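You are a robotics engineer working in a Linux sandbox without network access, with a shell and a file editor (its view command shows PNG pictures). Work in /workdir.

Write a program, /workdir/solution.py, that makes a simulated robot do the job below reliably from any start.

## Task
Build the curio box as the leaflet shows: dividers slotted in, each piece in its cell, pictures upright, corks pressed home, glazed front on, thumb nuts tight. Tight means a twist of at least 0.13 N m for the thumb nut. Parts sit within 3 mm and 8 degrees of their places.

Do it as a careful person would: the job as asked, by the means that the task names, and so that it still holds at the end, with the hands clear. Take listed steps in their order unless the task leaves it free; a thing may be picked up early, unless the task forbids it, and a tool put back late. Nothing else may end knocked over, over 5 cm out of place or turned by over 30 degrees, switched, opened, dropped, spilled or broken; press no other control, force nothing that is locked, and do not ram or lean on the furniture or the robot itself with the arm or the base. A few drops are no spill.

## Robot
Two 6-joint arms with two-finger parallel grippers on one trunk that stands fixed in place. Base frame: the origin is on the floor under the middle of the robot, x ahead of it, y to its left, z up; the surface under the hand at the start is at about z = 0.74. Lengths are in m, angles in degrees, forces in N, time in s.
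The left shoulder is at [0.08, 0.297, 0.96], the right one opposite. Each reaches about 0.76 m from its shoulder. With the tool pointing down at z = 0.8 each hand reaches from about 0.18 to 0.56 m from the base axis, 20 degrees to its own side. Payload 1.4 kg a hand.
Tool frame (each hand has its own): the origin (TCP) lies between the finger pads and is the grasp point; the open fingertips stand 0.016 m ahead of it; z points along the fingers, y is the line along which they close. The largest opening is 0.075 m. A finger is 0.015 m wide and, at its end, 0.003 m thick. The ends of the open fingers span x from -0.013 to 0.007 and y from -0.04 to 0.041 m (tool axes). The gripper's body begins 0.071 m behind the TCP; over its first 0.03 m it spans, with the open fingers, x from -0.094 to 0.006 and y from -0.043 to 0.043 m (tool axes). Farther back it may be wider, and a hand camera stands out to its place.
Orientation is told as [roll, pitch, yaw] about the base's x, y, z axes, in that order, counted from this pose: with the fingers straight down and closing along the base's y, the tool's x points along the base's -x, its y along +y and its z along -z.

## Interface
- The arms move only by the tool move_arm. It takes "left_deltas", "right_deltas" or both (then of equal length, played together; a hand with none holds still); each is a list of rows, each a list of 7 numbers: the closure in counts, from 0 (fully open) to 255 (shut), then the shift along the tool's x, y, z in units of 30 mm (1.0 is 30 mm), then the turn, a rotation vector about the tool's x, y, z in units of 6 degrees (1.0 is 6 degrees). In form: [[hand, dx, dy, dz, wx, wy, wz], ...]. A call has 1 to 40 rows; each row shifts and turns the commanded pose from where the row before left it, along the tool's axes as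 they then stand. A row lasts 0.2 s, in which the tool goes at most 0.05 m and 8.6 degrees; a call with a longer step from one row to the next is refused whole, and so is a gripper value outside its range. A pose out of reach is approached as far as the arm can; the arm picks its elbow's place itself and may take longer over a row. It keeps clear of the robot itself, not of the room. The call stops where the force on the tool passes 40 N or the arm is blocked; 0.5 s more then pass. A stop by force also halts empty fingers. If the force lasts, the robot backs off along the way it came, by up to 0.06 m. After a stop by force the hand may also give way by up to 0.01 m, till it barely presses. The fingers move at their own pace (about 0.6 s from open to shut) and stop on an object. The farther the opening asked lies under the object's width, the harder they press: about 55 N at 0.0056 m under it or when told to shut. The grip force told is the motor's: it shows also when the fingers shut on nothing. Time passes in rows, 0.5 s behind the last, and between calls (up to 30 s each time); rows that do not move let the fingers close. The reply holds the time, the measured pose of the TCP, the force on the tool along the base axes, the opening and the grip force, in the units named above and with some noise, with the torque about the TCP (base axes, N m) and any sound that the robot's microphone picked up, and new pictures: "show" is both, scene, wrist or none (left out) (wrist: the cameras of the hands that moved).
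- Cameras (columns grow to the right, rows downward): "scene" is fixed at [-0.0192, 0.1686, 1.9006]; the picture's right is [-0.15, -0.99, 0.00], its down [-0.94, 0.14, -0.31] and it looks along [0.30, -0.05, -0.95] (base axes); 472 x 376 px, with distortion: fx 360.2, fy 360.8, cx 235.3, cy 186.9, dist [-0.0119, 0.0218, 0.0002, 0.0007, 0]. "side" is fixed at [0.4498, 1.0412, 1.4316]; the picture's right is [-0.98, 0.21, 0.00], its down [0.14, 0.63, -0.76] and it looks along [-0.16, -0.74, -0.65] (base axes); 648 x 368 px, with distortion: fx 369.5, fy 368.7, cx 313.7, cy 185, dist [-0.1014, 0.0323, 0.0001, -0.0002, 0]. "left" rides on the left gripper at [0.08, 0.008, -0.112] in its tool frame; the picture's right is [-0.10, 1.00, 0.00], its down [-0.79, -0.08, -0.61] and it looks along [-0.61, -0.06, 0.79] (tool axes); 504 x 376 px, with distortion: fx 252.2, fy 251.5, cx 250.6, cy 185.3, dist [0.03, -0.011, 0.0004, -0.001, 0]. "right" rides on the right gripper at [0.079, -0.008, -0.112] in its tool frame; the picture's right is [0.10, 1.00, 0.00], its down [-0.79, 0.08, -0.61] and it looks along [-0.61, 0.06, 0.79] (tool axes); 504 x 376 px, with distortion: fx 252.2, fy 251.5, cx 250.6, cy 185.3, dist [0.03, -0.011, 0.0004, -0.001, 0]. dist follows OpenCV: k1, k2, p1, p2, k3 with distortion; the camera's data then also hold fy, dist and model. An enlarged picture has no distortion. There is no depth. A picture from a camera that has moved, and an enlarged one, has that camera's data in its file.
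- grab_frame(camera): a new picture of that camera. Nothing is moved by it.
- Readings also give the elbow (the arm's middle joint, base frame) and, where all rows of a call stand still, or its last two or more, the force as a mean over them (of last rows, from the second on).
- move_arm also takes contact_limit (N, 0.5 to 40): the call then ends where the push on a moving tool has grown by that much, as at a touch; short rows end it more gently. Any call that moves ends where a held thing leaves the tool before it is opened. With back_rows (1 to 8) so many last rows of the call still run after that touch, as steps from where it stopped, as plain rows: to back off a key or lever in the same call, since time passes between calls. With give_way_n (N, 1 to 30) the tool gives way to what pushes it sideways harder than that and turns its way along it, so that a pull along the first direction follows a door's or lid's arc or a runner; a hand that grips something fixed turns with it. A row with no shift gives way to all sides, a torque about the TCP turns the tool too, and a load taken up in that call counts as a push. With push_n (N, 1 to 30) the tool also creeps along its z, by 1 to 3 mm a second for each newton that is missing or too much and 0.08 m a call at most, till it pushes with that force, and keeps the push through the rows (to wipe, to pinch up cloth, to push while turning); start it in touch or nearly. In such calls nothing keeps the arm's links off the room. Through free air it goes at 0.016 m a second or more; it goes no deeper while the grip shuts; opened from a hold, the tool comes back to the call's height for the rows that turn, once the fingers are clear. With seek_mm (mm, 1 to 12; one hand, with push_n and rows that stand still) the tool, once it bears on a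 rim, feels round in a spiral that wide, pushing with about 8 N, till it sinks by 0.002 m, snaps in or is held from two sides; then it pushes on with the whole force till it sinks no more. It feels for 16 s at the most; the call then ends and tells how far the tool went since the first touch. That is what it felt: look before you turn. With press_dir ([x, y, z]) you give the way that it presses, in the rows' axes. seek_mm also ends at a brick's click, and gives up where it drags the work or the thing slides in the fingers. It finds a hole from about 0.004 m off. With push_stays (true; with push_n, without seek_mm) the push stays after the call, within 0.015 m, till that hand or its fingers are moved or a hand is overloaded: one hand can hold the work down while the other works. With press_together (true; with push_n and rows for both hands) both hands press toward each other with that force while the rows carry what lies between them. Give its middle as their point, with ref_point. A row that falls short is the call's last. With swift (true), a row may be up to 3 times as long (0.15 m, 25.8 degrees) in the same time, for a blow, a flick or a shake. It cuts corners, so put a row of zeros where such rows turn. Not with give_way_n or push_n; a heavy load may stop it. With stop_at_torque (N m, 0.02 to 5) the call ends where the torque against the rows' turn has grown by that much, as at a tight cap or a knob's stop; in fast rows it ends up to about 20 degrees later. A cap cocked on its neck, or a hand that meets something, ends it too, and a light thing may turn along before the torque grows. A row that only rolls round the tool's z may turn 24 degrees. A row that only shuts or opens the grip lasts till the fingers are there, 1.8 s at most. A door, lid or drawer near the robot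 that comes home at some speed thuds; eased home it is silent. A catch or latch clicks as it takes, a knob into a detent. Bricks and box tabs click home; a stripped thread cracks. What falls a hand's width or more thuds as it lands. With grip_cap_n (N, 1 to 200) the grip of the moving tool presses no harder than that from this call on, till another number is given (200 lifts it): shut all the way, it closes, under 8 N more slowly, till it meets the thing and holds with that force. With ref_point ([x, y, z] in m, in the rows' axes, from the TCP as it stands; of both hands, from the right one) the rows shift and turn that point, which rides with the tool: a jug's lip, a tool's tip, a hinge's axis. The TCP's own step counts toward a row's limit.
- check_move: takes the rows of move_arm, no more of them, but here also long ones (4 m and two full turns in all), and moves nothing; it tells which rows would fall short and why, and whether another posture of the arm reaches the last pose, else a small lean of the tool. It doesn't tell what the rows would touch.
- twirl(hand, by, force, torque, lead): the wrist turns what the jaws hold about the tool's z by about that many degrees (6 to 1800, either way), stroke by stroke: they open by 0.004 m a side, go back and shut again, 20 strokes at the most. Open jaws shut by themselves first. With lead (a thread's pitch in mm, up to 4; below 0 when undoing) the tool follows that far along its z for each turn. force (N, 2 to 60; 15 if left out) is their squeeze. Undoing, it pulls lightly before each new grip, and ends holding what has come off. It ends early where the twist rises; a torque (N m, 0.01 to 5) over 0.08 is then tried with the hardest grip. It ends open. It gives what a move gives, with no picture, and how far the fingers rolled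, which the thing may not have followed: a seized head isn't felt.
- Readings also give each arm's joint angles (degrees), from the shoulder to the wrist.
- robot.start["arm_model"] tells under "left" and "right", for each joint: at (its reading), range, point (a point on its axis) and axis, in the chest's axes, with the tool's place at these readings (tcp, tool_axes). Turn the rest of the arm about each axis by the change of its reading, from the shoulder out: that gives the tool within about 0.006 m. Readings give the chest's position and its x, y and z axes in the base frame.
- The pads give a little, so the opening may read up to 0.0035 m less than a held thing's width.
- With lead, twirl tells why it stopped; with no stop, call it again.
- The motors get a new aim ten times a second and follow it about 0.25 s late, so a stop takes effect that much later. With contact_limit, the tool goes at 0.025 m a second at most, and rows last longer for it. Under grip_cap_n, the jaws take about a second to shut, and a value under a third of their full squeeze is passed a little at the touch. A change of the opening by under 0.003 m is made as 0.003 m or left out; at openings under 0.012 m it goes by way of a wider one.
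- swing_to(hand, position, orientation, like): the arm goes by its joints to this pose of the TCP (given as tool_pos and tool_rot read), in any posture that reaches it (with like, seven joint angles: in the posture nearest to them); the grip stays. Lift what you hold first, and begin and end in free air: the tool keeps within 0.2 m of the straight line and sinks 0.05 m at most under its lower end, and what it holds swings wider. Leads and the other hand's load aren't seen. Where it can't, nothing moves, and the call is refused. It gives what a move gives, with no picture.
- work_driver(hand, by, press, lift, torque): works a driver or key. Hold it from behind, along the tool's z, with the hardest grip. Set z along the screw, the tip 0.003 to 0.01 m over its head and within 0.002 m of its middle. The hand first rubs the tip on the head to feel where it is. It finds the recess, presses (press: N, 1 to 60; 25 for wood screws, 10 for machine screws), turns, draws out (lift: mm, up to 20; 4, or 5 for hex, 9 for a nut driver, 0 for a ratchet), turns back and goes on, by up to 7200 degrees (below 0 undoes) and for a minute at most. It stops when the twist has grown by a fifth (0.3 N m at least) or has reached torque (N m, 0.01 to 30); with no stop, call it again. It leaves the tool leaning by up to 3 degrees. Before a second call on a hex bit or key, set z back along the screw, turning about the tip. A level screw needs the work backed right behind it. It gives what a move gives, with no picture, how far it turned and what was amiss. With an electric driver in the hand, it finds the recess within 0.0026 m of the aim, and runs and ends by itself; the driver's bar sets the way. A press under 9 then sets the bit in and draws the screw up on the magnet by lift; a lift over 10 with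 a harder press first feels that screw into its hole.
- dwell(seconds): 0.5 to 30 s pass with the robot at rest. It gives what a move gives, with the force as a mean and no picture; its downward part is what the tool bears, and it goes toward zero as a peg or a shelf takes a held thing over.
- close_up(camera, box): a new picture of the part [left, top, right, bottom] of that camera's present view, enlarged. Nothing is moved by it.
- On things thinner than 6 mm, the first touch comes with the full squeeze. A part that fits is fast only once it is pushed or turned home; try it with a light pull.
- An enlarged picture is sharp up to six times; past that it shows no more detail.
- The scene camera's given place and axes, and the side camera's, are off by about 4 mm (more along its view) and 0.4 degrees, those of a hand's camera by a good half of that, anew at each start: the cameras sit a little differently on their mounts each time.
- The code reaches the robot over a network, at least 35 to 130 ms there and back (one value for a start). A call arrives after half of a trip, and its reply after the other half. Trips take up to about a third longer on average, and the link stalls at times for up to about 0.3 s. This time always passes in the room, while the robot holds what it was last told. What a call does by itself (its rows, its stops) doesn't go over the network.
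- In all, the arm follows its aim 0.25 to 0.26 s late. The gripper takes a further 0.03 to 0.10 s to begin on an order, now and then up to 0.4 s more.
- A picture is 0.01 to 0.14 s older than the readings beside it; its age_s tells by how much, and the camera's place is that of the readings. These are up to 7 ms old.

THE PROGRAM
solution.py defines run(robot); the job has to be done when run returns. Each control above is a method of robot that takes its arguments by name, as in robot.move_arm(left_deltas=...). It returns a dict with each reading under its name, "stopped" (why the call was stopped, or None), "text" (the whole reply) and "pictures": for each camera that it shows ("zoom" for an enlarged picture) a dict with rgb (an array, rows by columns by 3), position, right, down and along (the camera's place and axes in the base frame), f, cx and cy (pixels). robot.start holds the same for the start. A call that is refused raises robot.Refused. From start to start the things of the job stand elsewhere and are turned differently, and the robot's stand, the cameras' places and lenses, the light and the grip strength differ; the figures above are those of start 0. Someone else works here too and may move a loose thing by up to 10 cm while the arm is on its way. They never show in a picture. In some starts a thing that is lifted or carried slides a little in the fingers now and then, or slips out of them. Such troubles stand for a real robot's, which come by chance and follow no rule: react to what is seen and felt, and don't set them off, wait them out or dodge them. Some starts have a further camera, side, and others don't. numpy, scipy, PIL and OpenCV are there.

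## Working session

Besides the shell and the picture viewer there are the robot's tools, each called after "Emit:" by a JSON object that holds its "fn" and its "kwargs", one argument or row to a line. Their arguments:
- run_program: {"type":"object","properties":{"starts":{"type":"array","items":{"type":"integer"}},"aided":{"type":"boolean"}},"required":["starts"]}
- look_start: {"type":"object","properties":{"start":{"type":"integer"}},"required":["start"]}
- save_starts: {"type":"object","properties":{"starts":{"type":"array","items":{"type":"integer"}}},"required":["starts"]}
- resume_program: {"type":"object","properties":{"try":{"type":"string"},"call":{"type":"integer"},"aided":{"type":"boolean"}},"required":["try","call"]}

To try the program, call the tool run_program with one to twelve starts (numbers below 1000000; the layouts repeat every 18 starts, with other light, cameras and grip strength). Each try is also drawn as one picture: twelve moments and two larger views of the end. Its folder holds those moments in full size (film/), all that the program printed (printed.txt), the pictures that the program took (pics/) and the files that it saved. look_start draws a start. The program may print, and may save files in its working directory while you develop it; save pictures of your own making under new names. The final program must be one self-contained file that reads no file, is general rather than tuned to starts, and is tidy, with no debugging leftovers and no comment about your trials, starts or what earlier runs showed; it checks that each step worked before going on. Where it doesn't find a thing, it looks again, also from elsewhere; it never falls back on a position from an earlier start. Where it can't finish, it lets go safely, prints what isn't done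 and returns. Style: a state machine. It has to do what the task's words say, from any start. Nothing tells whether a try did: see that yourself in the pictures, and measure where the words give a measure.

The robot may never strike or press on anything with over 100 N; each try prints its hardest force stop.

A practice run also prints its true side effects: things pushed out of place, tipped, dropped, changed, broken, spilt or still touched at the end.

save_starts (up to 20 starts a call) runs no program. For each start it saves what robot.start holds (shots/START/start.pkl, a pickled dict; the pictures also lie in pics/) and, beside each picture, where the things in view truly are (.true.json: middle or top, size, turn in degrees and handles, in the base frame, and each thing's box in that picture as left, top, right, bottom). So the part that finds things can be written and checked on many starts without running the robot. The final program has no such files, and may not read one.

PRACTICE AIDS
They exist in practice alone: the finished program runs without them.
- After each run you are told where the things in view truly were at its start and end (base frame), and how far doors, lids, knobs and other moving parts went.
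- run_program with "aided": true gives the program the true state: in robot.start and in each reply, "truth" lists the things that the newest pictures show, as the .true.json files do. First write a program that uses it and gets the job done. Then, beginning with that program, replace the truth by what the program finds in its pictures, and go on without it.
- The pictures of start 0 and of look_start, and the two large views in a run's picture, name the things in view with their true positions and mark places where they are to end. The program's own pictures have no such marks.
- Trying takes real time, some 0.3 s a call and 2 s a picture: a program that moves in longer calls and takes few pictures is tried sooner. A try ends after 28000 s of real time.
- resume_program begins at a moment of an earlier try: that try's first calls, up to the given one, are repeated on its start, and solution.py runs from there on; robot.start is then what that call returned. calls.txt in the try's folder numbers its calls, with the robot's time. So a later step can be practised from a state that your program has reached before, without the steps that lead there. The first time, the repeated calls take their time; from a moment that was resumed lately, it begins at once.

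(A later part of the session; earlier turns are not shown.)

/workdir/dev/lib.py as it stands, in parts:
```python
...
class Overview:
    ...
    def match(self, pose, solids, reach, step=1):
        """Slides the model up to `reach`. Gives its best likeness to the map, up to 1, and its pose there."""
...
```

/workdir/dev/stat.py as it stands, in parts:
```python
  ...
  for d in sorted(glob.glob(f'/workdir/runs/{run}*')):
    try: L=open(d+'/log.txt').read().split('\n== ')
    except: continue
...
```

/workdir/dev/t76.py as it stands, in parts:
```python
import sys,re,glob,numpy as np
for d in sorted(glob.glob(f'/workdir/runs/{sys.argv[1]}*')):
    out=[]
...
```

View /workdir/v/a.png

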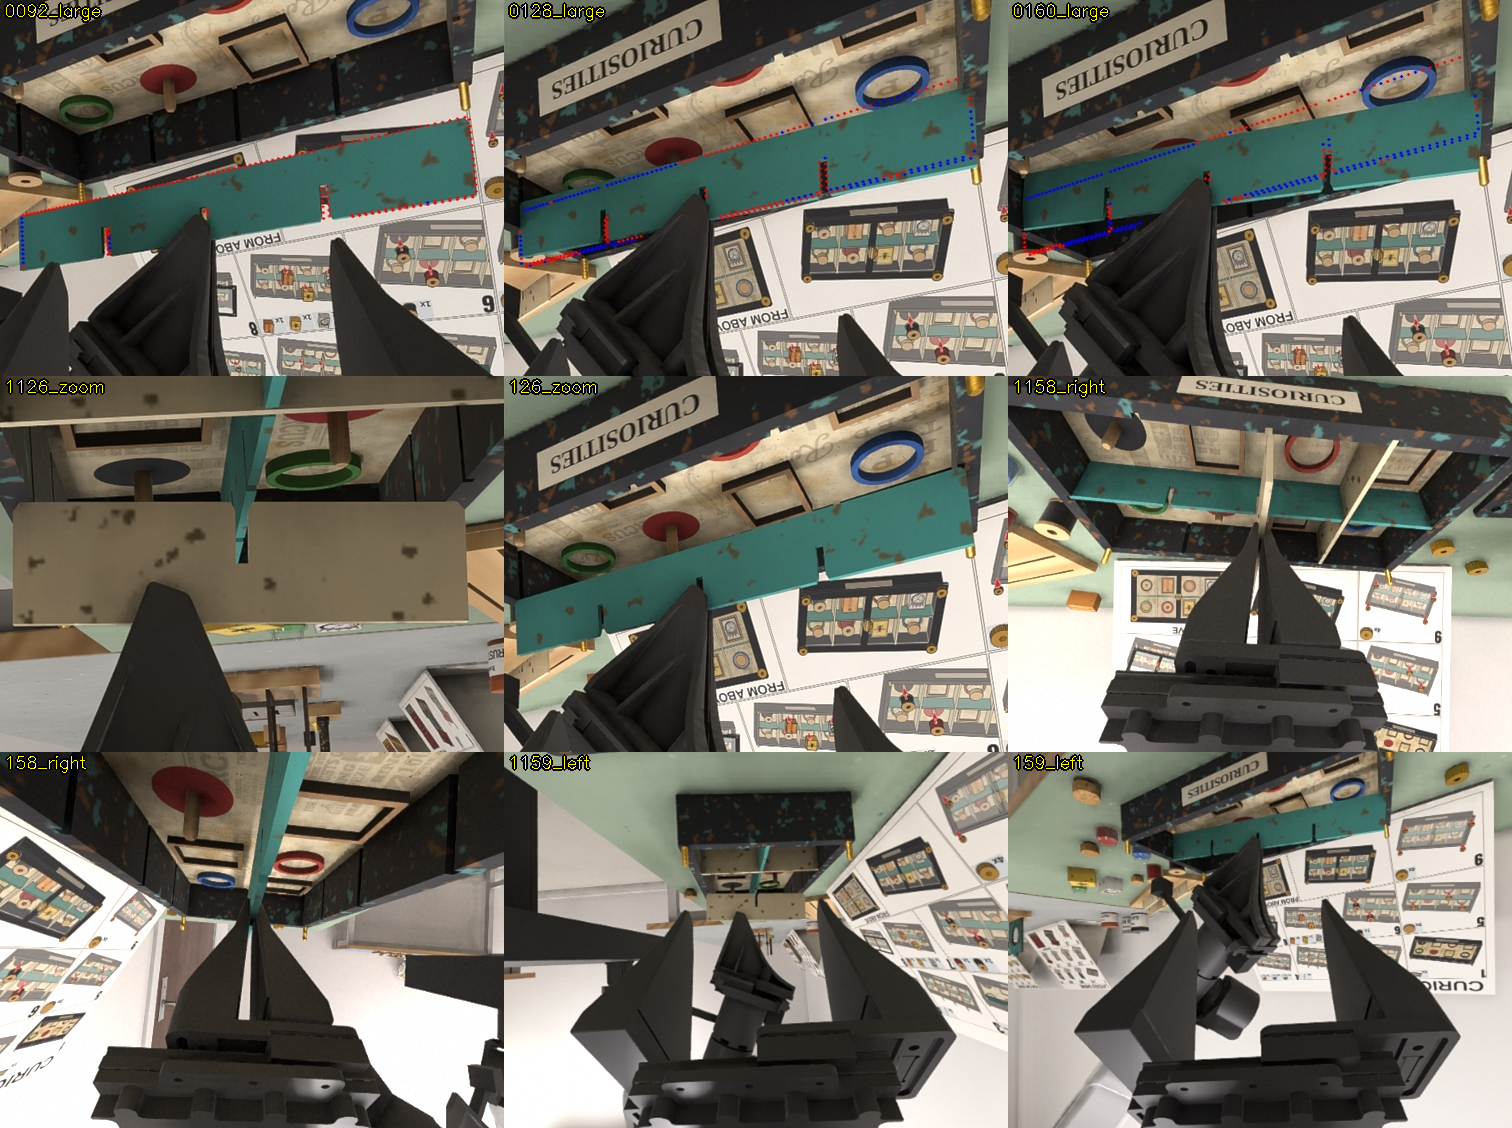

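```bash
cd /workdir/dev; cat > td.py <<'EOF'
import sys,re,glob,numpy as np
# td.py RUN fail|ok [max] [kind]: divider ends per look: along(+ toward near wall) / y near, y far / h near, h far
n=0
for d in sorted(glob.glob(f'/workdir/runs/{sys.argv[1]}*')):
  for b in open(d+'/log.txt').read().split('\n== '):
    h=re.match(r'insert (\w+) divider call (\d+)',b)
    if not h or ('TROUBLE' in b)!=(sys.argv[2]=='fail') or (len(sys.argv)>4 and h.group(1)!=sys.argv[4]): continue
    half=129 if h.group(1)=='long' else 65
    L=np.array([[float(x) for x in m.replace('|','').split()] for m in re.findall(r'  look \[([^\]]*)\]',b)]); S=re.findall(r'  large ([\d.]+)',b)
    if len(L)<3: continue
    end=np.sign(L[1,4]); out=[]
    for l,s in list(zip(L,S))[2:int(sys.argv[5]) if len(sys.argv)>5 else 14]:
        yn,yf=l[1]+end*half*np.radians(l[5]),l[1]-end*half*np.radians(l[5]); hn,hf=l[2]-36-end*half*np.radians(l[4]),l[2]-36+end*half*np.radians(l[4])
        out.append(f'{end*l[0]:+.1f}/{yn:+.1f},{yf:+.1f}/{hn:.1f},{hf:.1f}'+('?' if float(s)<.45 else ''))
    print(d[-7:],h.group(1),h.group(2),len(L),' '.join(out)); n+=1
    if n>=int(sys.argv[3]): sys.exit()
EOF
python3 td.py 044 fail 12; echo; python3 td.py 044 ok 45 | cut -c1-200 | awk '$4>9'; python3 td.py 044 ok 45 | cut -c1-150 | awk '$4<=9' | head -12
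```

```text
start36 short 283 32 -0.2/-1.4,-1.2/9.4,15.0 +0.6/-2.0,-1.8/5.9,11.5 +0.7/-0.6,-0.6/5.8,12.0 -1.3/+1.4,+1.4/1.0,7.4 -0.3/-0.9,-0.7/4.7,10.3 -0.3/+1.0,+0.8/1.0,7.6 +0.3/+1.2,+1.2/1.3,7.7 +0.3/-0.6,-0.8/1.0,6.6 +0.8/-3.4,-3.4/0.8,6.0 +1.5/-5.4,-5.4/0.8,5.4 +1.6/-5.5,-5.5/0.8,4.6 +1.1/+0.5,+0.3/3.2,8.8
start39 long 85 17 -0.1/-0.2,+0.2/3.8,10.2 -0.5/-0.2,-0.2/-1.3,4.1 -0.8/-0.1,-2.3/-1.4,0.4 -1.4/-1.0,-2.0/-3.5,-1.7 -2.2/-1.7,-0.7/-6.8,-1.0 -1.8/-1.7,-3.1/-8.6,-1.4 -1.1/-1.8,-2.8/-9.9,-2.3 +0.1/-1.9,-2.3/-11.8,-8.2? +0.8/-1.9,-2.3/-15.3,-12.5? +1.5/-1.6,-2.6/-19.7,-17.9? +1.3/-2.1,-2.5/-20.4,-18.2? +1.2/-2.6,-2.6/-21.6,-18.8?
start39 long 166 19 +1.7/-0.9,-2.7/4.4,10.8 -0.6/-1.0,-0.6/6.8,12.6 -0.3/+1.2,+0.8/2.4,9.6 +0.4/+1.7,+2.7/2.4,8.2 -0.1/-0.9,-1.3/3.5,9.9 +0.1/+0.1,+0.1/3.4,8.8 -0.5/-0.9,-0.9/-4.0,1.8 -2.0/-2.1,-3.1/-8.5,-1.3 -2.8/-0.1,-2.9/-9.8,-1.6 -8.7/-6.3,-4.1/-11.9,-1.1 -10.6/-7.0,-3.8/-14.5,-0.9 -11.1/-6.5,-3.3/-15.2,-0.8
start39 long 258 23 +1.1/+2.2,+0.8/3.2,9.0 +0.3/-2.6,-1.6/2.5,8.9 -0.4/+0.5,-0.5/4.9,10.3 -0.7/+0.2,-0.8/-2.0,3.4 -1.5/+0.1,-1.3/-7.3,-0.9 -3.6/-0.3,-2.1/-8.9,-0.7 -4.7/-0.0,-1.4/-10.5,-0.5 -5.4/-1.8,-3.2/-10.6,-0.6 -1.2/+0.4,+0.8/4.4,11.6 -0.4/+0.7,+0.7/5.0,10.4 -1.1/+1.0,+0.0/-3.7,1.3 -2.7/-0.4,-0.8/-8.1,-0.9
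start39 long 361 31 -2.2/-1.3,-1.7/5.0,11.8 -0.4/-0.5,+0.9/3.8,11.4 +1.9/+1.2,+0.2/5.1,9.7 +0.6/+0.3,+0.3/3.9,10.3 -1.0/-0.1,+0.3/4.0,9.4 -0.6/+0.3,-0.1/3.4,9.8 +1.3/-0.9,+0.1/5.6,11.0 -0.8/-0.7,+0.3/-4.4,1.0 -1.5/-1.3,+0.5/-8.7,-1.5 -3.6/-1.9,-2.3/-10.9,-1.5 -5.3/-2.2,-3.2/-11.8,-1.4 -6.5/-2.0,-3.4/-13.5,-1.3
start39 long 500 38 +2.0/-0.8,-2.2/3.0,9.4 -0.2/-0.8,+0.2/4.2,9.6 +0.9/+1.8,+0.8/2.9,7.5 +0.6/+0.0,-0.4/4.9,10.7 -1.4/-0.1,-0.5/-3.0,3.8 -2.0/-0.1,-0.5/-8.1,-1.3 -3.3/-1.5,-1.5/-9.0,-1.4 -4.2/-0.7,-2.5/-10.7,-1.3 -5.7/-2.7,-4.9/-11.2,-1.2 -0.2/-2.1,-2.5/5.8,12.2 -1.1/+1.2,+0.2/4.3,10.7 +1.2/+2.5,+3.9/2.1,7.9
start39 short 830 31 -1.4/-1.5,-1.5/5.8,12.4? -0.5/-1.0,-1.2/6.2,12.4? -0.5/-0.2,-0.2/3.6,9.2? -0.6/-0.1,+0.1/3.5,9.3? -0.8/+0.5,+1.1/3.4,10.4? -1.0/+0.7,+1.7/3.5,10.9? -1.2/+1.3,+1.9/3.5,11.3? -0.2/+2.5,+2.7/3.9,10.3? +3.2/-2.6,-2.2/3.4,8.4? -1.0/+2.0,+2.2/4.0,10.6? -0.9/+0.8,+0.4/3.9,10.3? -0.4/-0.4,-0.8/3.4,10.0?
start39 short 965 27 +0.5/+0.9,+0.9/4.5,10.3 +0.2/-0.8,-0.8/4.9,11.5 +0.3/-0.5,-0.3/3.6,9.8 +1.4/-0.9,-0.9/4.1,9.7 +0.7/-0.0,+0.6/4.6,10.2 +0.6/+0.2,+0.8/0.5,6.1 +0.8/+0.4,+1.4/0.5,6.7 +1.5/+0.7,+1.9/0.5,7.1 +1.3/+1.0,+2.4/0.5,6.7 -1.1/+2.1,+1.9/4.3,10.1 +0.6/+0.6,+1.0/3.9,9.5 +0.5/+1.3,+1.7/0.6,6.4
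start41 long 81 19 -0.7/-0.8,-0.8/2.8,11.4 +0.1/-0.3,+1.5/4.4,11.6 +0.6/+0.6,-0.4/2.8,9.2 +0.6/+0.9,+0.5/4.4,10.2 +0.2/+0.7,+1.1/4.5,9.9 +0.4/-0.5,-0.5/4.6,9.2 -0.7/-0.9,+0.1/4.5,9.9 -1.2/-0.2,+0.8/-4.0,1.4 -1.1/-0.5,+0.5/-7.6,-1.8 -1.1/+0.3,+0.3/-10.7,-1.7 -0.5/+0.4,-0.0/-15.2,-6.6 -1.0/+0.3,-0.1/-15.5,-2.9
start41 short 253 27 -2.3/+0.6,+1.0/2.8,8.2 -1.4/-0.2,-0.8/5.0,10.8 +0.6/-0.0,+0.2/4.4,10.6 +0.5/-0.3,-0.1/-4.2,2.2? +0.0/-1.3,-0.7/-6.3,0.5 -0.7/-0.8,+0.2/-8.1,0.5 -0.2/-1.8,-0.6/-7.3,0.5 -0.6/-1.1,-0.7/-7.5,0.7 -0.4/-1.1,-0.5/5.8,11.6 +0.4/+0.9,+0.7/3.4,9.6 +0.4/-0.4,-0.6/3.9,10.1 +0.2/+1.4,+1.4/4.4,10.0
start41 short 372 33 -1.5/+0.8,+0.6/4.6,11.0 +0.4/+1.3,+1.3/2.6,8.4 +0.6/-1.6,-1.4/5.8,12.0 +0.5/+0.0,-0.2/1.8,8.0 -1.6/-1.0,-1.0/5.6,12.0 -0.4/+0.2,-0.0/3.4,9.2 -0.0/+0.5,+0.3/-3.6,2.2 -2.3/-1.0,-0.8/-6.2,1.0 -1.5/-0.5,-0.1/-7.2,1.4 -1.9/-1.5,-0.3/-6.3,1.5 -2.7/-0.9,-1.9/-6.8,1.2 +0.7/+0.2,-0.4/4.8,10.0
start50 short 317 28 -0.8/-0.2,+0.0/6.0,12.4 -0.9/-0.4,+0.0/2.8,9.2 -0.1/-0.1,-0.1/4.8,10.6 +0.6/-0.4,-0.4/0.7,6.3 +0.5/-0.2,-0.2/0.7,6.5 +0.4/+0.1,+0.3/0.7,7.1 +0.3/+0.3,+0.5/0.7,7.5 +1.3/+0.3,+0.3/4.6,10.4 -0.7/+0.0,+0.0/2.5,8.1 -0.1/+1.5,+0.9/4.4,10.8 +0.9/+0.5,+0.3/2.6,8.2 -0.8/+0.2,-0.2/4.8,11.4

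start36 long 66 15 -1.1/-1.7,-2.7/3.7,10.1 +0.4/+0.0,+1.0/4.5,10.9 +1.1/-0.7,+0.3/3.3,8.7 +0.5/-1.2,+0.2/3.2,9.0 -0.6/+1.7,+0.7/3.9,10.7 +0.6/+0.5,+0.1/4.0,9.8 +1.9/+1.3,+2.3/5.0,10.0 -0.6/-0.0,+0.0/-
start36 short 146 11 +0.4/+0.5,+0.7/2.8,8.2 -0.0/-0.6,-0.8/3.8,9.4 -0.5/+0.1,-0.1/3.7,10.1 -1.3/+0.3,-0.1/-4.2,2.4 -0.3/+0.2,-0.4/-8.2,-2.0 +0.1/-0.1,-0.1/-19.0,-18.8 +0.0/-0.2,-0.2/-30.2,-29.8 +0.3/-
start36 short 208 14 +1.7/+0.4,+0.6/3.8,9.2 +0.1/-0.6,-0.6/4.9,10.5 -0.5/-0.8,-0.4/3.2,9.4 +0.4/-0.1,-0.7/4.8,10.0 -0.0/+0.1,-0.1/4.0,10.2 +0.6/+0.4,+0.2/-1.6,4.6 +0.2/+0.2,-0.0/-1.8,4.4 -1.1/+0.3,+0.
start36 short 422 16 +0.1/-2.6,-2.6/6.6,12.0 +0.5/-2.1,-1.9/6.9,12.3 +0.3/+1.5,+0.9/2.7,8.1 -1.2/+0.5,+0.7/3.0,9.2 +0.4/+0.1,+0.3/2.7,8.3 -0.6/-0.2,+0.2/1.3,6.1 -0.7/-0.2,+0.2/1.3,6.3 -0.8/-0.0,+0.2/1
start37 long 97 11 -0.9/+0.1,+0.1/3.9,11.1 -0.6/+1.1,-0.3/5.4,12.2 -0.0/-0.3,-0.3/4.8,10.6 -0.4/-0.3,-0.3/-3.4,2.4 -0.4/-0.5,-0.5/-10.4,-4.6 +0.2/-0.3,-0.3/-17.9,-17.5 -0.6/-0.3,-0.3/-29.4,-29.0 -0.6/
start37 short 160 11 -0.3/-0.3,-0.7/5.6,11.4 +0.7/+1.4,+1.4/1.8,7.6 -0.2/-0.2,-0.6/4.1,10.7 -0.5/-0.4,-0.2/-3.3,3.3 -0.2/-0.4,-0.4/-10.0,-3.4 -0.1/-0.4,-1.0/-17.9,-15.9 -0.1/-0.3,-0.9/-29.3,-27.5 -0.2
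start37 short 223 12 -0.0/+0.3,+0.7/4.7,10.5 -0.1/+0.6,+0.8/4.2,10.4 -0.9/-1.3,-1.3/4.4,11.0 +0.2/+0.1,-0.1/3.8,9.4 +0.1/-0.3,-0.5/-4.5,1.7 -0.3/-0.4,-0.4/-9.6,-3.4 -0.0/-0.3,-0.5/-18.5,-16.9 -0.1/-0.
start37 short 290 11 +0.0/+0.6,+0.6/3.8,9.6 -0.3/+0.9,+1.1/3.2,9.0 +0.8/-0.0,+0.4/3.2,9.4 -0.0/-0.4,+0.0/-3.4,3.0 -0.6/-0.2,+0.0/-8.7,-2.1 -0.6/+0.1,+0.3/-17.6,-16.2 -1.2/+0.6,+0.8/-27.0,-25.8 -0.7/+0
start38 long 69 14 +1.7/+0.5,+0.5/2.0,7.8 -1.6/+0.8,+1.2/6.4,13.2 -1.0/+0.9,+1.3/4.7,11.1 -0.4/-1.4,-1.4/3.4,8.4 -0.3/-1.0,-1.0/3.9,9.7 -0.6/+0.1,-0.3/4.0,11.2 +0.0/-0.5,-0.9/-4.7,2.1 -0.3/-0.4,-0.4/-
start38 short 147 11 +0.2/+0.7,+1.1/2.7,8.9 -0.2/+0.3,+0.9/4.8,11.2 +0.4/+0.2,+0.2/4.3,9.9 -0.4/+0.0,-0.2/-3.2,3.0 -0.2/+0.0,-0.4/-8.5,-1.9 -0.2/+1.0,+1.2/-17.8,-16.6 -0.3/+1.1,+0.7/-28.9,-27.5 -0.9/+
start38 short 210 24 -0.3/+3.3,+3.5/3.8,9.6 +0.8/-1.2,-1.2/5.1,11.9 +0.6/-0.5,-0.5/2.1,8.3 -0.6/-0.5,-0.7/5.5,11.1 +0.9/+0.9,+1.3/2.4,7.8 -0.2/+1.6,+1.6/4.0,9.8 -1.1/+0.8,+0.8/5.1,11.7 +0.0/+0.4,+0.2/
start38 short 326 15 -1.6/-0.7,-0.9/3.2,9.6 -1.4/-0.1,+0.5/3.3,9.1 +2.2/+0.6,+0.2/3.1,9.3 -1.0/+0.2,+0.4/5.6,11.2 -0.3/+1.0,+0.8/3.1,9.3 +0.6/-0.7,-0.3/5.7,12.5 +0.1/-1.1,-0.9/3.1,8.9 -0.0/-0.6,-0.4/-
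start39 long 667 15 +0.8/+0.3,-1.5/3.8,9.2 +0.1/-0.6,-0.6/4.0,9.8 +2.9/+1.2,+0.8/0.4,5.0 +0.6/+0.3,+0.7/3.2,9.0 -0.9/-0.7,+0.7/4.4,11.6 -0.1/-1.0,-1.4/5.0,11.8 -0.3/+0.3,-0.7/2.8,8.6 -0.9/+0.4,-0.6/-2
start39 short 747 16 -1.6/-0.9,-0.3/3.3,9.5 -1.4/+0.1,+0.1/4.2,9.8 -0.9/+0.9,+0.9/5.6,12.2 -0.1/-0.5,-0.3/3.8,10.4 +0.5/-1.0,-1.0/3.2,9.4 -0.6/-0.8,-1.2/2.7,8.3 +0.1/-0.3,-0.5/3.0,8.8 +0.2/+0.6,+0.4/-
start39 short 1084 15 +1.4/+0.0,+1.0/4.4,10.0 +0.2/+0.1,-0.9/3.6,9.4 +0.3/+1.1,+0.9/3.2,9.6 +0.5/+0.5,+0.9/3.6,9.4 -1.5/+0.9,+0.9/3.9,10.3 -0.2/-1.1,-1.1/2.5,7.9 +0.8/+0.4,+0.6/2.9,8.7 +0.2/+0.3,+0.5/
start39 short 1165 14 +0.9/+1.1,+0.9/3.9,10.3 +0.8/-2.4,-2.6/4.5,10.7 +0.1/-0.5,-0.1/5.4,11.0 -0.9/-0.5,-0.7/3.0,9.6 -0.0/+1.4,+1.6/4.5,10.1 -0.5/+0.0,-0.4/3.5,9.7 +0.1/-0.6,-0.6/-2.9,3.3 -0.3/+0.1,+0
start41 long 170 15 -0.5/+0.2,+1.2/4.4,9.8 +0.3/-0.9,-0.9/4.2,10.6 -0.0/+0.6,+1.0/3.8,10.2 +0.6/+0.5,+0.5/3.3,6.9 +0.4/-1.0,-1.4/2.1,5.7 +0.2/-2.2,-1.8/4.6,7.4 -0.2/+1.2,-0.6/5.2,12.4 +0.2/+0.1,+1.1/-
start41 short 515 36 +0.4/-0.1,-0.7/4.2,11.2 +0.7/-1.5,-1.9/4.8,10.4 -2.6/-0.6,-0.2/5.8,12.6 -0.4/+1.0,+0.6/3.6,9.0 +0.0/+0.1,+0.1/3.9,9.7 +0.9/-1.1,-0.7/-2.5,3.7 -1.1/-3.1,-2.5/-5.3,2.5 -1.3/-3.1,-1.
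start41 short 682 12 +0.1/-1.3,-1.5/3.6,9.2 +0.5/-0.1,-0.3/2.6,8.4 +0.2/-0.6,-0.6/-2.1,4.3 +0.1/-0.4,-0.4/-6.4,0.2 -0.2/-0.5,-1.5/-10.2,-3.4 -0.1/-0.4,-1.4/-16.9,-14.7 -0.3/-0.2,-0.8/-24.5,-22.5 -0.4/
start41 short 750 12 -0.5/+0.8,-0.2/4.3,9.9 +0.8/-0.9,-0.9/4.9,10.7 -0.2/-0.7,-0.5/3.2,9.4 -0.7/-0.1,-0.1/5.2,11.0 -0.3/+0.3,+0.3/-3.7,1.9 -0.5/-0.2,-0.2/-8.7,-3.1 -0.1/-0.3,+0.1/-16.8,-15.2 +0.0/+0.1
start42 short 121 14 -0.2/+0.1,+1.1/4.4,10.8 -0.5/+0.6,-0.0/3.0,9.4 +0.5/-0.8,-0.2/4.3,9.7 +1.0/+0.5,+0.1/4.0,10.2 -0.3/+0.7,+0.5/3.8,10.2 -0.1/+0.0,-0.2/4.6,11.0 -1.0/-0.3,-0.7/-3.3,3.3 -0.1/-0.1,-0.
start42 short 255 16 -0.0/-2.0,-1.6/6.9,10.5 -1.5/+1.0,+1.0/5.2,11.4 -0.8/+0.5,+1.1/2.3,8.1 -0.1/+2.2,+2.2/2.0,7.8 -0.6/+1.8,+1.4/2.7,8.9 -1.5/+2.1,+1.9/3.1,9.7 +1.0/-1.4,-1.6/7.2,12.8 -1.0/-0.5,-0.5/
start44 long 60 16 +0.9/+1.0,+0.6/4.2,11.4 -1.1/-0.2,-1.2/5.0,10.4 +3.3/-2.5,-0.7/0.1,2.3 -1.5/+0.3,+0.3/3.1,10.3 -0.8/+0.6,+0.6/5.8,11.6 +0.5/-0.8,+0.2/3.3,9.1 +0.2/+0.2,+0.2/3.9,10.3 -0.4/+0.4,+0.8/
start44 short 143 17 -0.4/+0.7,+0.5/3.2,9.0 +0.5/+1.4,+1.2/3.5,9.1 -0.4/-0.9,-0.7/4.3,11.3 -0.7/-0.7,-0.9/4.4,10.8 +0.9/+2.1,+1.9/3.0,8.6 +0.3/-0.8,-0.8/3.8,10.0 +0.2/-1.0,-0.6/4.6,10.0 +0.3/-0.1,+0.3
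start44 short 229 16 -0.6/-0.4,-0.2/5.0,10.4 -1.3/-0.7,-0.7/4.9,11.3 +1.1/+0.7,+0.7/1.7,7.5 +1.1/+0.7,+0.7/3.1,9.3 -1.1/-0.9,-1.1/6.5,13.1 -0.3/-1.2,-1.6/5.0,11.2 +1.1/+0.5,+0.9/3.5,8.9 +0.9/+0.2,+0.4
start44 short 314 10 -0.1/+0.2,-0.2/4.6,11.6 -0.2/+0.4,-0.0/-3.8,3.2 -0.3/+0.4,+0.2/-8.7,-1.5 -0.3/+0.5,+0.1/-13.0,-5.8 +0.0/+0.3,+0.1/-18.0,-15.6 -0.1/+0.1,-0.1/-26.6,-24.4 -0.5/-0.2,-0.4/-35.4,-33.2
start46 long 55 14 -1.1/+0.3,-0.7/7.0,12.8 +1.4/-0.6,-1.0/2.9,9.3 -0.6/-0.5,-0.1/6.2,12.0 -0.0/+0.9,+0.9/3.0,9.8 +0.1/+0.5,+0.9/6.0,11.4 +0.3/+0.6,+1.0/5.9,12.3 -0.6/+0.6,-0.8/3.8,11.0 -0.4/-0.0,+0.4/
start46 short 130 26 -1.4/+0.7,+1.1/-0.4,6.0 +0.5/-0.3,-0.9/6.6,12.4 -0.5/+1.5,+2.1/-0.2,6.6 +1.3/-1.1,-2.1/7.3,12.3 +1.2/-0.8,-1.0/6.7,12.1 -0.9/+0.1,+0.5/2.1,8.5 -0.4/+0.3,+0.7/4.0,10.6 -0.7/-1.8,-1
start46 short 253 16 +0.1/-2.7,-2.3/6.2,11.6 -2.1/+2.3,+2.5/-2.2,4.8 -0.8/+0.7,+0.9/2.2,8.4 +2.5/-1.2,-1.6/7.3,12.5 -0.7/-0.2,+0.0/1.4,7.6 +1.1/-1.8,-1.8/6.7,12.5 -0.9/+0.3,+0.5/1.9,8.5 -1.0/+0.4,+0.4
start46 short 337 10 -1.6/+0.7,+0.7/4.2,10.0 +0.6/+0.1,+0.1/4.7,10.3 +0.4/+0.2,+0.2/-3.6,2.2 -0.6/+0.3,+0.1/-9.4,-3.2 -0.4/-0.5,+0.1/-23.1,-21.7 +0.8/-0.1,+0.3/-34.3,-34.3 +1.9/-0.0,+0.2/-36.3,-36.3 +
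start49 long 62 15 +1.2/+0.3,+0.7/2.6,8.4 -1.2/+0.3,+0.3/4.3,12.5 -0.6/+1.8,+0.4/4.3,9.7 -0.2/-1.0,-1.0/2.9,9.7 -0.9/+0.5,-0.5/4.5,11.3 +0.5/-0.5,-0.1/6.0,10.6 +0.7/-0.5,-0.1/2.6,8.0 -0.1/+0.1,+0.5/-3
start49 short 145 14 -1.3/-0.5,-0.7/4.9,11.5 -1.4/-0.0,+0.4/6.8,13.6 +0.5/+0.4,+0.8/1.6,7.4 +0.8/+0.0,-0.2/4.7,10.5 +0.5/-0.7,-0.7/-1.4,4.8 -0.2/-0.0,+0.0/-8.3,-2.1 -0.4/-0.3,-0.3/-11.6,-5.0 -0.2/-0.4
start49 short 219 14 -0.5/+0.4,+0.4/3.7,9.3 -0.5/+1.2,+1.0/4.6,10.8 +0.0/+0.8,+0.4/4.6,10.2 -0.9/-0.7,-1.1/0.9,7.7 +0.8/-1.0,-0.4/4.7,10.3 +0.4/+0.9,+1.3/6.9,12.5 -0.8/+0.7,+0.5/5.0,11.2 -1.4/+0.0,-0.
start50 long 85 15 -0.6/+1.0,+0.6/5.5,10.5 +0.2/+1.3,+0.3/6.7,12.5 -0.0/-1.2,-0.8/2.2,8.6 -0.1/-1.2,-1.2/1.5,8.3 +0.3/+0.3,+0.3/3.9,9.3 +1.5/+0.5,+0.9/-1.2,3.8 +1.2/+0.4,-0.0/-1.4,3.6 +1.2/+0.5,+0.1/-
start50 short 163 17 +0.6/+0.7,+0.7/4.1,9.1 -1.0/-1.1,-0.7/5.9,12.5 +1.1/+1.7,+1.3/0.8,6.6 +0.4/+0.5,+0.1/4.7,11.1 +0.6/+0.8,+1.0/5.1,10.9 -1.1/-0.8,-0.4/5.1,11.3 -0.9/+0.1,+0.3/4.4,11.0 +0.2/+0.0,-0.
start50 short 253 11 +0.6/+0.3,+0.9/5.0,10.8 +0.1/-0.6,-0.8/3.8,9.4 -0.4/+0.0,+0.0/4.0,10.4 -0.3/+0.1,+0.1/-4.4,1.8 -0.3/-0.5,-0.3/-11.2,-4.8 +0.1/-0.4,-0.4/-18.1,-16.3 -0.1/-0.1,-0.3/-28.9,-27.3 -0.1
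start50 short 440 13 -1.2/+0.2,-0.0/4.4,10.2 -1.2/-0.7,-0.7/4.9,11.3 +0.6/-0.8,-0.6/3.0,8.8 +0.3/-0.5,-0.5/3.8,9.6 -0.3/-0.3,-0.1/4.0,10.2 +0.0/+0.3,+0.3/-3.9,2.5 -0.3/+0.4,+0.4/-9.7,-3.1 -0.0/+0.4,+0
start51 short 121 15 -1.1/+0.3,+0.3/3.4,9.6 -1.0/+0.2,+0.2/5.5,12.1 +1.6/-0.5,-0.1/2.8,9.0 +0.9/+0.4,+0.8/4.7,10.5 -0.7/+0.2,+0.2/3.0,9.2 -0.5/+0.1,+0.1/-4.9,1.3 -0.6/+0.4,+0.6/-7.1,-0.7 -0.4/+0.5,+0.
start51 short 203 10 +0.3/-0.2,-0.4/2.9,8.7 +0.1/+0.3,+0.1/-4.4,1.8 -0.2/+0.8,+1.0/-7.3,-1.1 -0.4/+0.7,+0.9/-15.1,-8.7 -0.0/+0.4,+0.8/-17.8,-15.6 -0.2/+0.1,+0.7/-26.5,-24.5 -0.3/-0.2,+0.4/-35.6,-33.8 
start42 long 65 9 +0.7/-0.2,-0.2/3.0,9.4 -0.2/+0.1,+0.1/-3.4,3.4 -0.3/-0.2,-0.2/-9.4,-3.0 -0.3/-0.3,+0.1/-18.8,-18.4 -0.2/-0.3,+0.1/-30.3,-30.3 -0.3/-
start42 short 196 9 -0.4/-0.3,-0.3/3.6,10.0 -0.1/-0.3,-0.3/-4.5,2.1 -0.1/-0.1,-0.1/-10.3,-3.9 +0.3/+0.2,-0.0/-19.3,-18.7 +0.1/+0.1,+0.1/-30.8,-30.6 +0
start49 short 293 9 +0.7/+0.0,-0.2/4.5,10.7 +0.6/-0.2,-0.4/-2.8,3.0 +0.0/+0.0,-0.0/-10.5,-3.9 -0.3/+0.2,-0.2/-22.5,-21.1 -0.3/+0.3,-0.3/-33.1,-32.1 -0
start51 long 65 9 +0.2/-0.0,+0.4/3.5,9.3 -0.1/+0.4,-0.0/-0.7,2.9 -0.7/+1.3,+2.3/-7.3,-4.1 -0.8/+1.3,+2.3/-12.3,-8.3 -0.7/+1.3,+1.7/-20.1,-19.1 -0.5/+1
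start51 short 261 9 +0.4/-0.3,-0.1/3.3,9.1 +0.7/-0.6,-0.4/-1.9,3.7 +0.3/-0.4,-0.2/-9.5,-3.3 -0.0/-0.5,-0.3/-21.0,-20.6 +0.1/-0.1,-0.1/-33.2,-32.8 +0.1
```

```bash
cd /workdir/dev; grep -v "head pan" ../runs/044_start50/log.txt | awk '/== insert short divider call 317/{n=1} n==1' | grep "look\|over\|large" | head -18 | cut -c1-120; awk '$1>=340 && $1<=362' ../runs/044_start50/moves.txt | cut -c1-170; python3 - <<'EOF'
import cv2,glob,numpy as np
d='/workdir/runs/044_start50/pics/'
print([f.split('/')[-1] for f in sorted(glob.glob(d+'3[45]*.png'))])
EOF
diff ../src_ctx10/p9_insert.py ../src/p9_insert.py | grep "^<" | tail -32
```

```text
  over [0.5 -0.1 0.1 | -0.0 -0.1 -0.1] (0.87 938)
  large 0.66 103 [3.0 -0.1 -2.9 | -0.1 -0.7 0.0]
    kept k/0324_large
  look [-1.8 0.5 75.4 | -0.2 -0.1 -0.3] (0.79 603) [0.0 1.6 -0.6]
  large 0.72 103 [0.1 -0.0 -0.1 | -0.2 0.0 0.0]
  look [2.1 1.8 57.4 | 0.5 -2.4 0.0] (0.79 596) [-1.3 -0.5 0.7]
  large 0.66 167 [0.0 0.0 0.0 | -0.3 -0.0 0.0]
  look [0.8 -0.1 45.2 | 0.5 -2.8 0.1] (0.77 577) [-1.5 -2.0 0.5]
  large 0.66 167 [-0.0 0.0 -0.0 | -0.3 0.0 0.0]
  look [0.9 -0.2 42.0 | 0.4 -2.8 0.2] (0.75 572) [0.3 0.9 0.8]
  large 0.66 167 [-0.0 -0.0 0.0 | -0.1 0.0 0.0]
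  look [0.1 -0.1 43.7 | 0.2 -2.6 -0.0] (0.77 572) [0.8 -0.2 0.3]
  large 0.71 167 [0.0 0.0 -0.1 | -0.1 -0.0 0.0]
  look [-0.6 -0.4 39.5 | 0.2 -2.5 -0.0] (0.77 561) [-0.8 -0.5 4.9]
  large 0.71 167 [0.1 -0.0 -0.0 | -0.0 0.0 0.0]
  look [-0.5 -0.2 39.6 | -0.1 -2.6 0.0] (0.76 561) [0.0 -1.0 3.1]
  large 0.69 167 [-0.1 -0.0 0.0 | -0.0 0.0 0.0]
  look [-0.4 0.2 39.9 | -0.0 -2.8 0.1] (0.78 561) [-1.1 -0.2 3.4]
341 r 3 c255  p [415.5 -0.7 76.7] lag [-2.2 -1.0 -9.1] q [41.6 43.9 0.0 80.9 40.1 101.8 30.0] F [-0.8 -0.5 4.9] w 2.0 58.1
345 r 9 c255  p [415.7 -0.4 77.1] lag [-2.4 -1.3 -9.5] q [41.7 44.0 0.0 80.7 40.3 102.1 30.0] F [0.0 -1.0 3.1] w 2.0 57.8
349 r 9 c255  p [415.8 -0.4 77.1] lag [-2.4 -1.3 -9.5] q [41.8 43.8 0.0 81.1 39.8 102.2 29.9] F [-1.1 -0.2 3.4] w 2.0 58.2
353 r 9 c255  p [415.9 0.1 77.0] lag [-2.6 -1.8 -9.5] q [41.9 43.8 0.0 81.1 39.7 102.4 30.0] F [-2.3 -2.8 2.0] w 2.0 58.0
357 r 3 c255  p [413.0 -1.3 80.5] lag [0.6 -0.3 2.9] q [42.0 43.7 0.0 80.2 41.6 102.4 30.2] F [-3.6 -3.9 -0.6] w 2.0 57.7
358 r 7 c255  p [415.2 -0.2 80.8] lag [-1.8 -1.0 -5.3] q [41.8 43.6 0.0 80.4 40.9 102.2 30.0] F [0.3 -0.3 0.7] w 2.0 57.6
362 r 7 c255  p [417.2 0.0 78.9] lag [-2.8 -0.9 -3.9] q [41.7 44.1 0.0 80.0 40.8 102.2 29.8] F [3.4 3.3 0.9] w 2.0 58.6
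['340_right.png', '349_right.png', '351_right.png', '354_right.png', '355_left.png', '356_zoom.png', '358_right.png', '359_left.png']
<             arm.wiggle(radius * MM)
<         arm.sink(self.depth, 4)
<         for _ in range(3):
<             arm.wiggle(2 * MM, 1)
<             if apply(self.look(), probes)[:, 2].max() < 1.5 * MM + 0.5 * MM * (kind == "front"):
<                 return True
<             arm.sink(3 * MM)
<         def posed(back, aside, height, rise, swing=0.0):
<             """The near end drawn back, aside and over the rim; the far end higher and swung aside (all in mm)."""
<             turn = rot_z(-end * swing * MM / 2 / half) @ rot_y(end * rise * MM / 2 / half)
<             return at(end * (half - back * MM), aside * MM, self.depth + height * MM) @ frame(turn) @ at(-end * half)
<         def to_and_fro(amount):
<             return amount * np.array([1, 1, -1, -1, 1, 1, -1, -1, 0])
< 
<         self.align(posed(1, 0, 3, 7), ends, [(0.9, 0.35, 2), (3, 0.9, 3)])
<         self.command([posed(1, 0, height, 7) for height in (0, -2, -4)])
<         for amount in (3, 4.5, 6, None):
<             if heights()[0] < -1.5:
<                 break
<             if amount is None:
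<                 return False
<             self.command([posed(1, aside, -4, 7) for aside in to_and_fro(amount)])
<         self.command([posed(back, 0, height, rise) for back, height, rise in ((0, -6, 7), (-2, -8, 7), (-3, -9, 6), (-3, -9, 4), (-3, -9, 2))])
<         for amount in (4, 7, 10, 13, None):
<             now = heights()
<             if now[1] < -1.5:
<             if amount is None or now[0] > -1:
<                 return False
<             self.command([posed(-3, 0, -9, 2, swing) for swing in to_and_fro(amount)])
<             self.command([posed(0, 0, height, 0) for height in np.linspace(now.mean(), now.mean() - 12, 4)[1:]])
<             before, now = now, heights()
<             if now.mean() > before.mean() - 2:
```

```bash
cd /workdir; wc -l src/*.py; cat dev/config.json; cat src/p9*.py
```

```text
   191 src/p1_geometry.py
   326 src/p2_vision.py
   113 src/p3_models.py
   257 src/p4_arm.py
   129 src/p5_space.py
   239 src/p6_parts.py
   172 src/p7_survey.py
   291 src/p8_bench.py
   163 src/p9_insert.py
    91 src/pa_fasten.py
   457 src/pb_job.py
  2429 total
{"max": 120, "only": {"all": ["divider"]}}


# ---------------------------------------------------------------------------------------------
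# Feeding a held part into its place

class Insertion:
    """Guides a held part by sight. Poses called `relative` are told from the part's goal.

    For a large part, the other arm is the `helper`: its camera shows from the side how the part hangs in the fingers.
    """
    SPOTS = np.array([(0, 0), (0.8, 0), (-0.8, 0), (0, -0.7), (0, 0.7), (1.6, 0), (-1.6, 0)])
    RISE = 6

    def __init__(self, bench, arm, helper, part, held, goal):
        self.bench, self.arm, self.helper, self.part, self.held, self.goal = bench, arm, helper, part, held, goal
        self.depth, self.bias, self.tool = part.entry - part.goal[2, 3], np.zeros(6), arm.pose
        self.fixes = {}

    def tool_at(self, relative):
        return self.goal @ relative @ inv(self.held)

    def helper_pose(self, terrain):
        """The pose from which the other hand has the best view of the part, clear of the working arm."""
        arm, helper, part = self.arm, self.helper, self.part
        busy = cKDTree(np.vstack([body_points(arm, arm.angles(self.tool_at(at(z=z)))) for z in (0, 0.04, 0.09)]))
        marks = apply(raised(self.goal, self.depth), part.outline[::1 + len(part.outline) // 60])
        holder = (self.tool_at(at(z=self.depth)), arm.hand()[1] + [WRIST, CAMERA])
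        face = self.goal[:3, 1] if part.kind == "divider" else UP
        options = []
        for yaw, lean, distance, row in itertools.product(np.arange(0, 131, 15) * np.sign(SHOULDER[arm.side][1]),
                                                          (0, 12, 24, 36, 48), (0.29, 0.33, 0.38), (-0.15, -0.36)):
            pose = looking_at(helper, marks.mean(0), pointing(yaw * DEG, lean * DEG), distance, row)
            q, camera = helper.angles(pose), pose @ helper.calibration.mounts[helper.side]
            if helper.slack(q) < 6 * DEG or camera[0, 3] < 0.15:
                continue
            body = body_points(helper, q)
            if terrain.clearance(body - UP * 0.02, 12) and busy.query(body[::3])[0].min() > 0.085 + 0.01 * min(part.tries, 3):
                local, rays = apply(inv(camera), marks), marks - camera[:3, 3]
                seen = np.mean((np.abs(local[:, :2] / local[:, 2:]) < [0.93, 0.7]).all(1)
                               & (cast([holder, helper.hand(pose)], camera[:3, 3], rays)[1] > 1))
                options.append((seen**2 * min(abs(unit(rays.mean(0)) @ face), 0.55) / distance**0.5, pose))
        note("helper", len(options), max([o[0] for o in options] + [0]))  #D
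        return max(options, key=lambda option: option[0])[1] if options else None

    def sight(self, arm, hiding):
        """Like the bench's sight. Where the camera is too low to show the case, the last correction holds."""
        picture, tool = self.bench.sight(arm, hiding, self.fixes.get(arm))
        self.fixes[arm] = tool @ inv(arm.pose)
        return picture, tool

    def look(self, wide=False):
        """The part's relative pose."""
        picture, self.tool = self.sight(self.arm, [(self.arm.pose @ self.held, self.part.bulk)])
        if not self.part.small:
            self.fit_large(picture, wide)
        elif wide:
            pose = self.tool @ self.held
            fit = self.bench.close_fit(self.arm, picture, self.tool, self.part, pose, [0.002, 0.0005, 0.002, 0.01, 0.03, 0.01])
            note("  in hand", fit.score, inv(self.tool) @ fit.pose @ inv(self.held))  #D
            if fit.score > 0.6 and np.abs(apply(fit.pose, self.part.points) - apply(pose, self.part.points)).max() > 1.2 * MM:
                self.held = inv(self.tool) @ fit.pose
        relative = inv(self.goal) @ self.tool @ self.held
        note("  look", relative, self.bench.score, self.arm.force)  #D
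        return relative

    def fit_large(self, picture, wide):
        """Measures how a large part hangs in the fingers."""
        bench, part, tool = self.bench, self.part, self.tool
        pictures, holder = [picture], (tool, self.arm.hand()[1] + [CAMERA])
        scenery = [TABLE, (bench.case, bench.marks()), holder]
        if self.helper:
            side, stand = self.sight(self.helper, [holder, (tool @ self.held, part.bulk)])
            pictures.insert(0, close_up(bench.robot, self.helper.side, side, part.around(tool @ self.held, [1.1, 1.1, 1.4])))
            scenery.append(self.helper.hand(stand))
        variants = [tool @ frame(rot_y(a * DEG)) @ self.held for a in (-12, -9, -6, -4, -2, 2, 4, 6, 9, 12)]
        fit = Fit(pictures, tool @ self.held, part.solids, scenery, [0.004, 0.001, 0.004, 0.01, 0.05, 0.005], axes=tool,
                  reach=14 if wide else 0, rounds=(6, 4, 3, 2, 2), blind=part.kind == "divider", variants=variants)
        note("  large", fit.score, fit.count, inv(tool) @ fit.pose @ inv(self.held))  #D
        if wide or fit.score < 0.5: keep("large", pictures[0], fit, scenery)  #D
        if fit.score > 0.4:
            self.held = inv(tool) @ fit.pose

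    def align(self, wanted, probes, tolerance):
        """Comes down again and again, learning the arm's error, till the probes are where `wanted` puts them."""
        rounds = [(1.0, 0.01)] * (not self.bias.any()) + [(gain, 0) for gain in (0.8, 0.6, 0.5, 0.5, 0.4, 0.4, 0.4)]
        for gain, height in rounds:
            target = raised(self.tool_at(wanted), height)
            self.arm.come_down(target, self.bias)
            reached = self.look()
            if (np.abs(apply(reached, probes) - apply(wanted, probes)) < np.multiply(tolerance, MM)).all():
                break
            self.bias += (self.arm.angles(target) - self.arm.angles(self.tool)) * gain
        return reached

    def command(self, poses):
        self.arm.swing(*(self.arm.angles(self.tool_at(relative)) + self.bias for relative in poses))

    def drop_in(self):
        """Lowers the part into its seat, starting a little elsewhere each time it bears on the rim. Tells whether it is in."""
        arm, kind = self.arm, self.part.kind
        probes = np.array([(x, y, 0) for x, y in {"front": STUDS, "block": [(-15, -20), (15, 20)]}.get(kind, [(0, 0)])]) * MM

        def under(height):
            offsets = apply(self.look(), probes) - probes
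            return offsets[:, 2].max() < height and np.abs(offsets[:, :2]).max() < 3.2 * MM

        for x, y in self.SPOTS * MM:
            reached = self.align(at(x, y, self.depth + 4.5 * MM), probes, (0.5, 0.45, 2) if len(probes) == 1 else (0.65, 0.65, 2.5))
            arm.sink(reached[2, 3] - self.depth + 4.5 * MM)
            entered = under(max(self.depth - 2 * MM, self.depth / 2))
            if not entered:
                arm.wiggle(2 * MM, 1)
                entered = under(max(self.depth - 2 * MM, self.depth / 2))
            for depth in (self.depth, 3 * MM, 3 * MM) if entered else ():
                arm.sink(depth, 4)
                arm.wiggle(2 * MM, 1)
                if under(1.5 * MM + 0.5 * MM * (kind == "front")):
                    return True
            arm.line(raised(self.tool_at(at(x, y, self.depth)), 0.012), step=10 * MM)
        return False

    def slot_in(self):
        """Feeds a divider in, first the end near the hand, then the other one. Tells whether it is down."""
        grip, half = inv(self.held), self.part.points[:, 0].max()
        end = np.sign(grip[0, 3] if abs(grip[0, 3]) > 0.012 else grip[0, 0])
        ends = np.array([[end * half, 0, 0], [-end * half, 0, 0]])

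        def posed(height, rise, near=0.0, far=0.0):
            """The near end at a height over the rim, the far end higher, and each of them aside (all in mm)."""
            turn = rot_z(end * (near - far) * MM / 2 / half) @ rot_y(end * rise * MM / 2 / half)
            return at(end * half, near * MM, self.depth + height * MM) @ frame(turn) @ at(-end * half)

        def heights():
            return (apply(self.look(), ends)[:, 2] - self.depth) / MM

        def enters(index, aside):
            """Lowers one end into its groove, and moves it to and fro where it bears on the rim."""
            height = -4 - index * self.RISE
            self.command([posed(height + above, self.RISE, aside, aside) for above in (4, 2, 0)])
            for amount in (2.5, 4, 6):
                if heights()[index] < -1.5:
                    return True
                self.command([posed(height, self.RISE, aside + way * amount * (1 - index), aside + way * amount * (1 + index / 2))
                              for way in (1, 1, -1, -1, 1, 1, -1, -1, 0)])
            return heights()[index] < -1.5

        for aside in (0, 0.5, -0.5):
            self.align(posed(4, self.RISE, aside, aside), ends, [(0.8, 0.35, 2), (3, 0.7, 3)])
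            if enters(0, aside) and enters(1, aside):
                break
            self.command([posed(height, self.RISE, aside, aside) for height in (0, 6, 12)])
        else:
            return False
        height = -4 - self.RISE / 2
        for _ in range(8):
            self.command([posed(height - step, 0) for step in (4, 8, 12)])
            now = heights()
            if now.mean() > height - 2:
                if now.max() < 4 - self.depth / MM:
                    return True
                self.arm.wiggle(2 * MM)
            height = now.mean()
        return False
```

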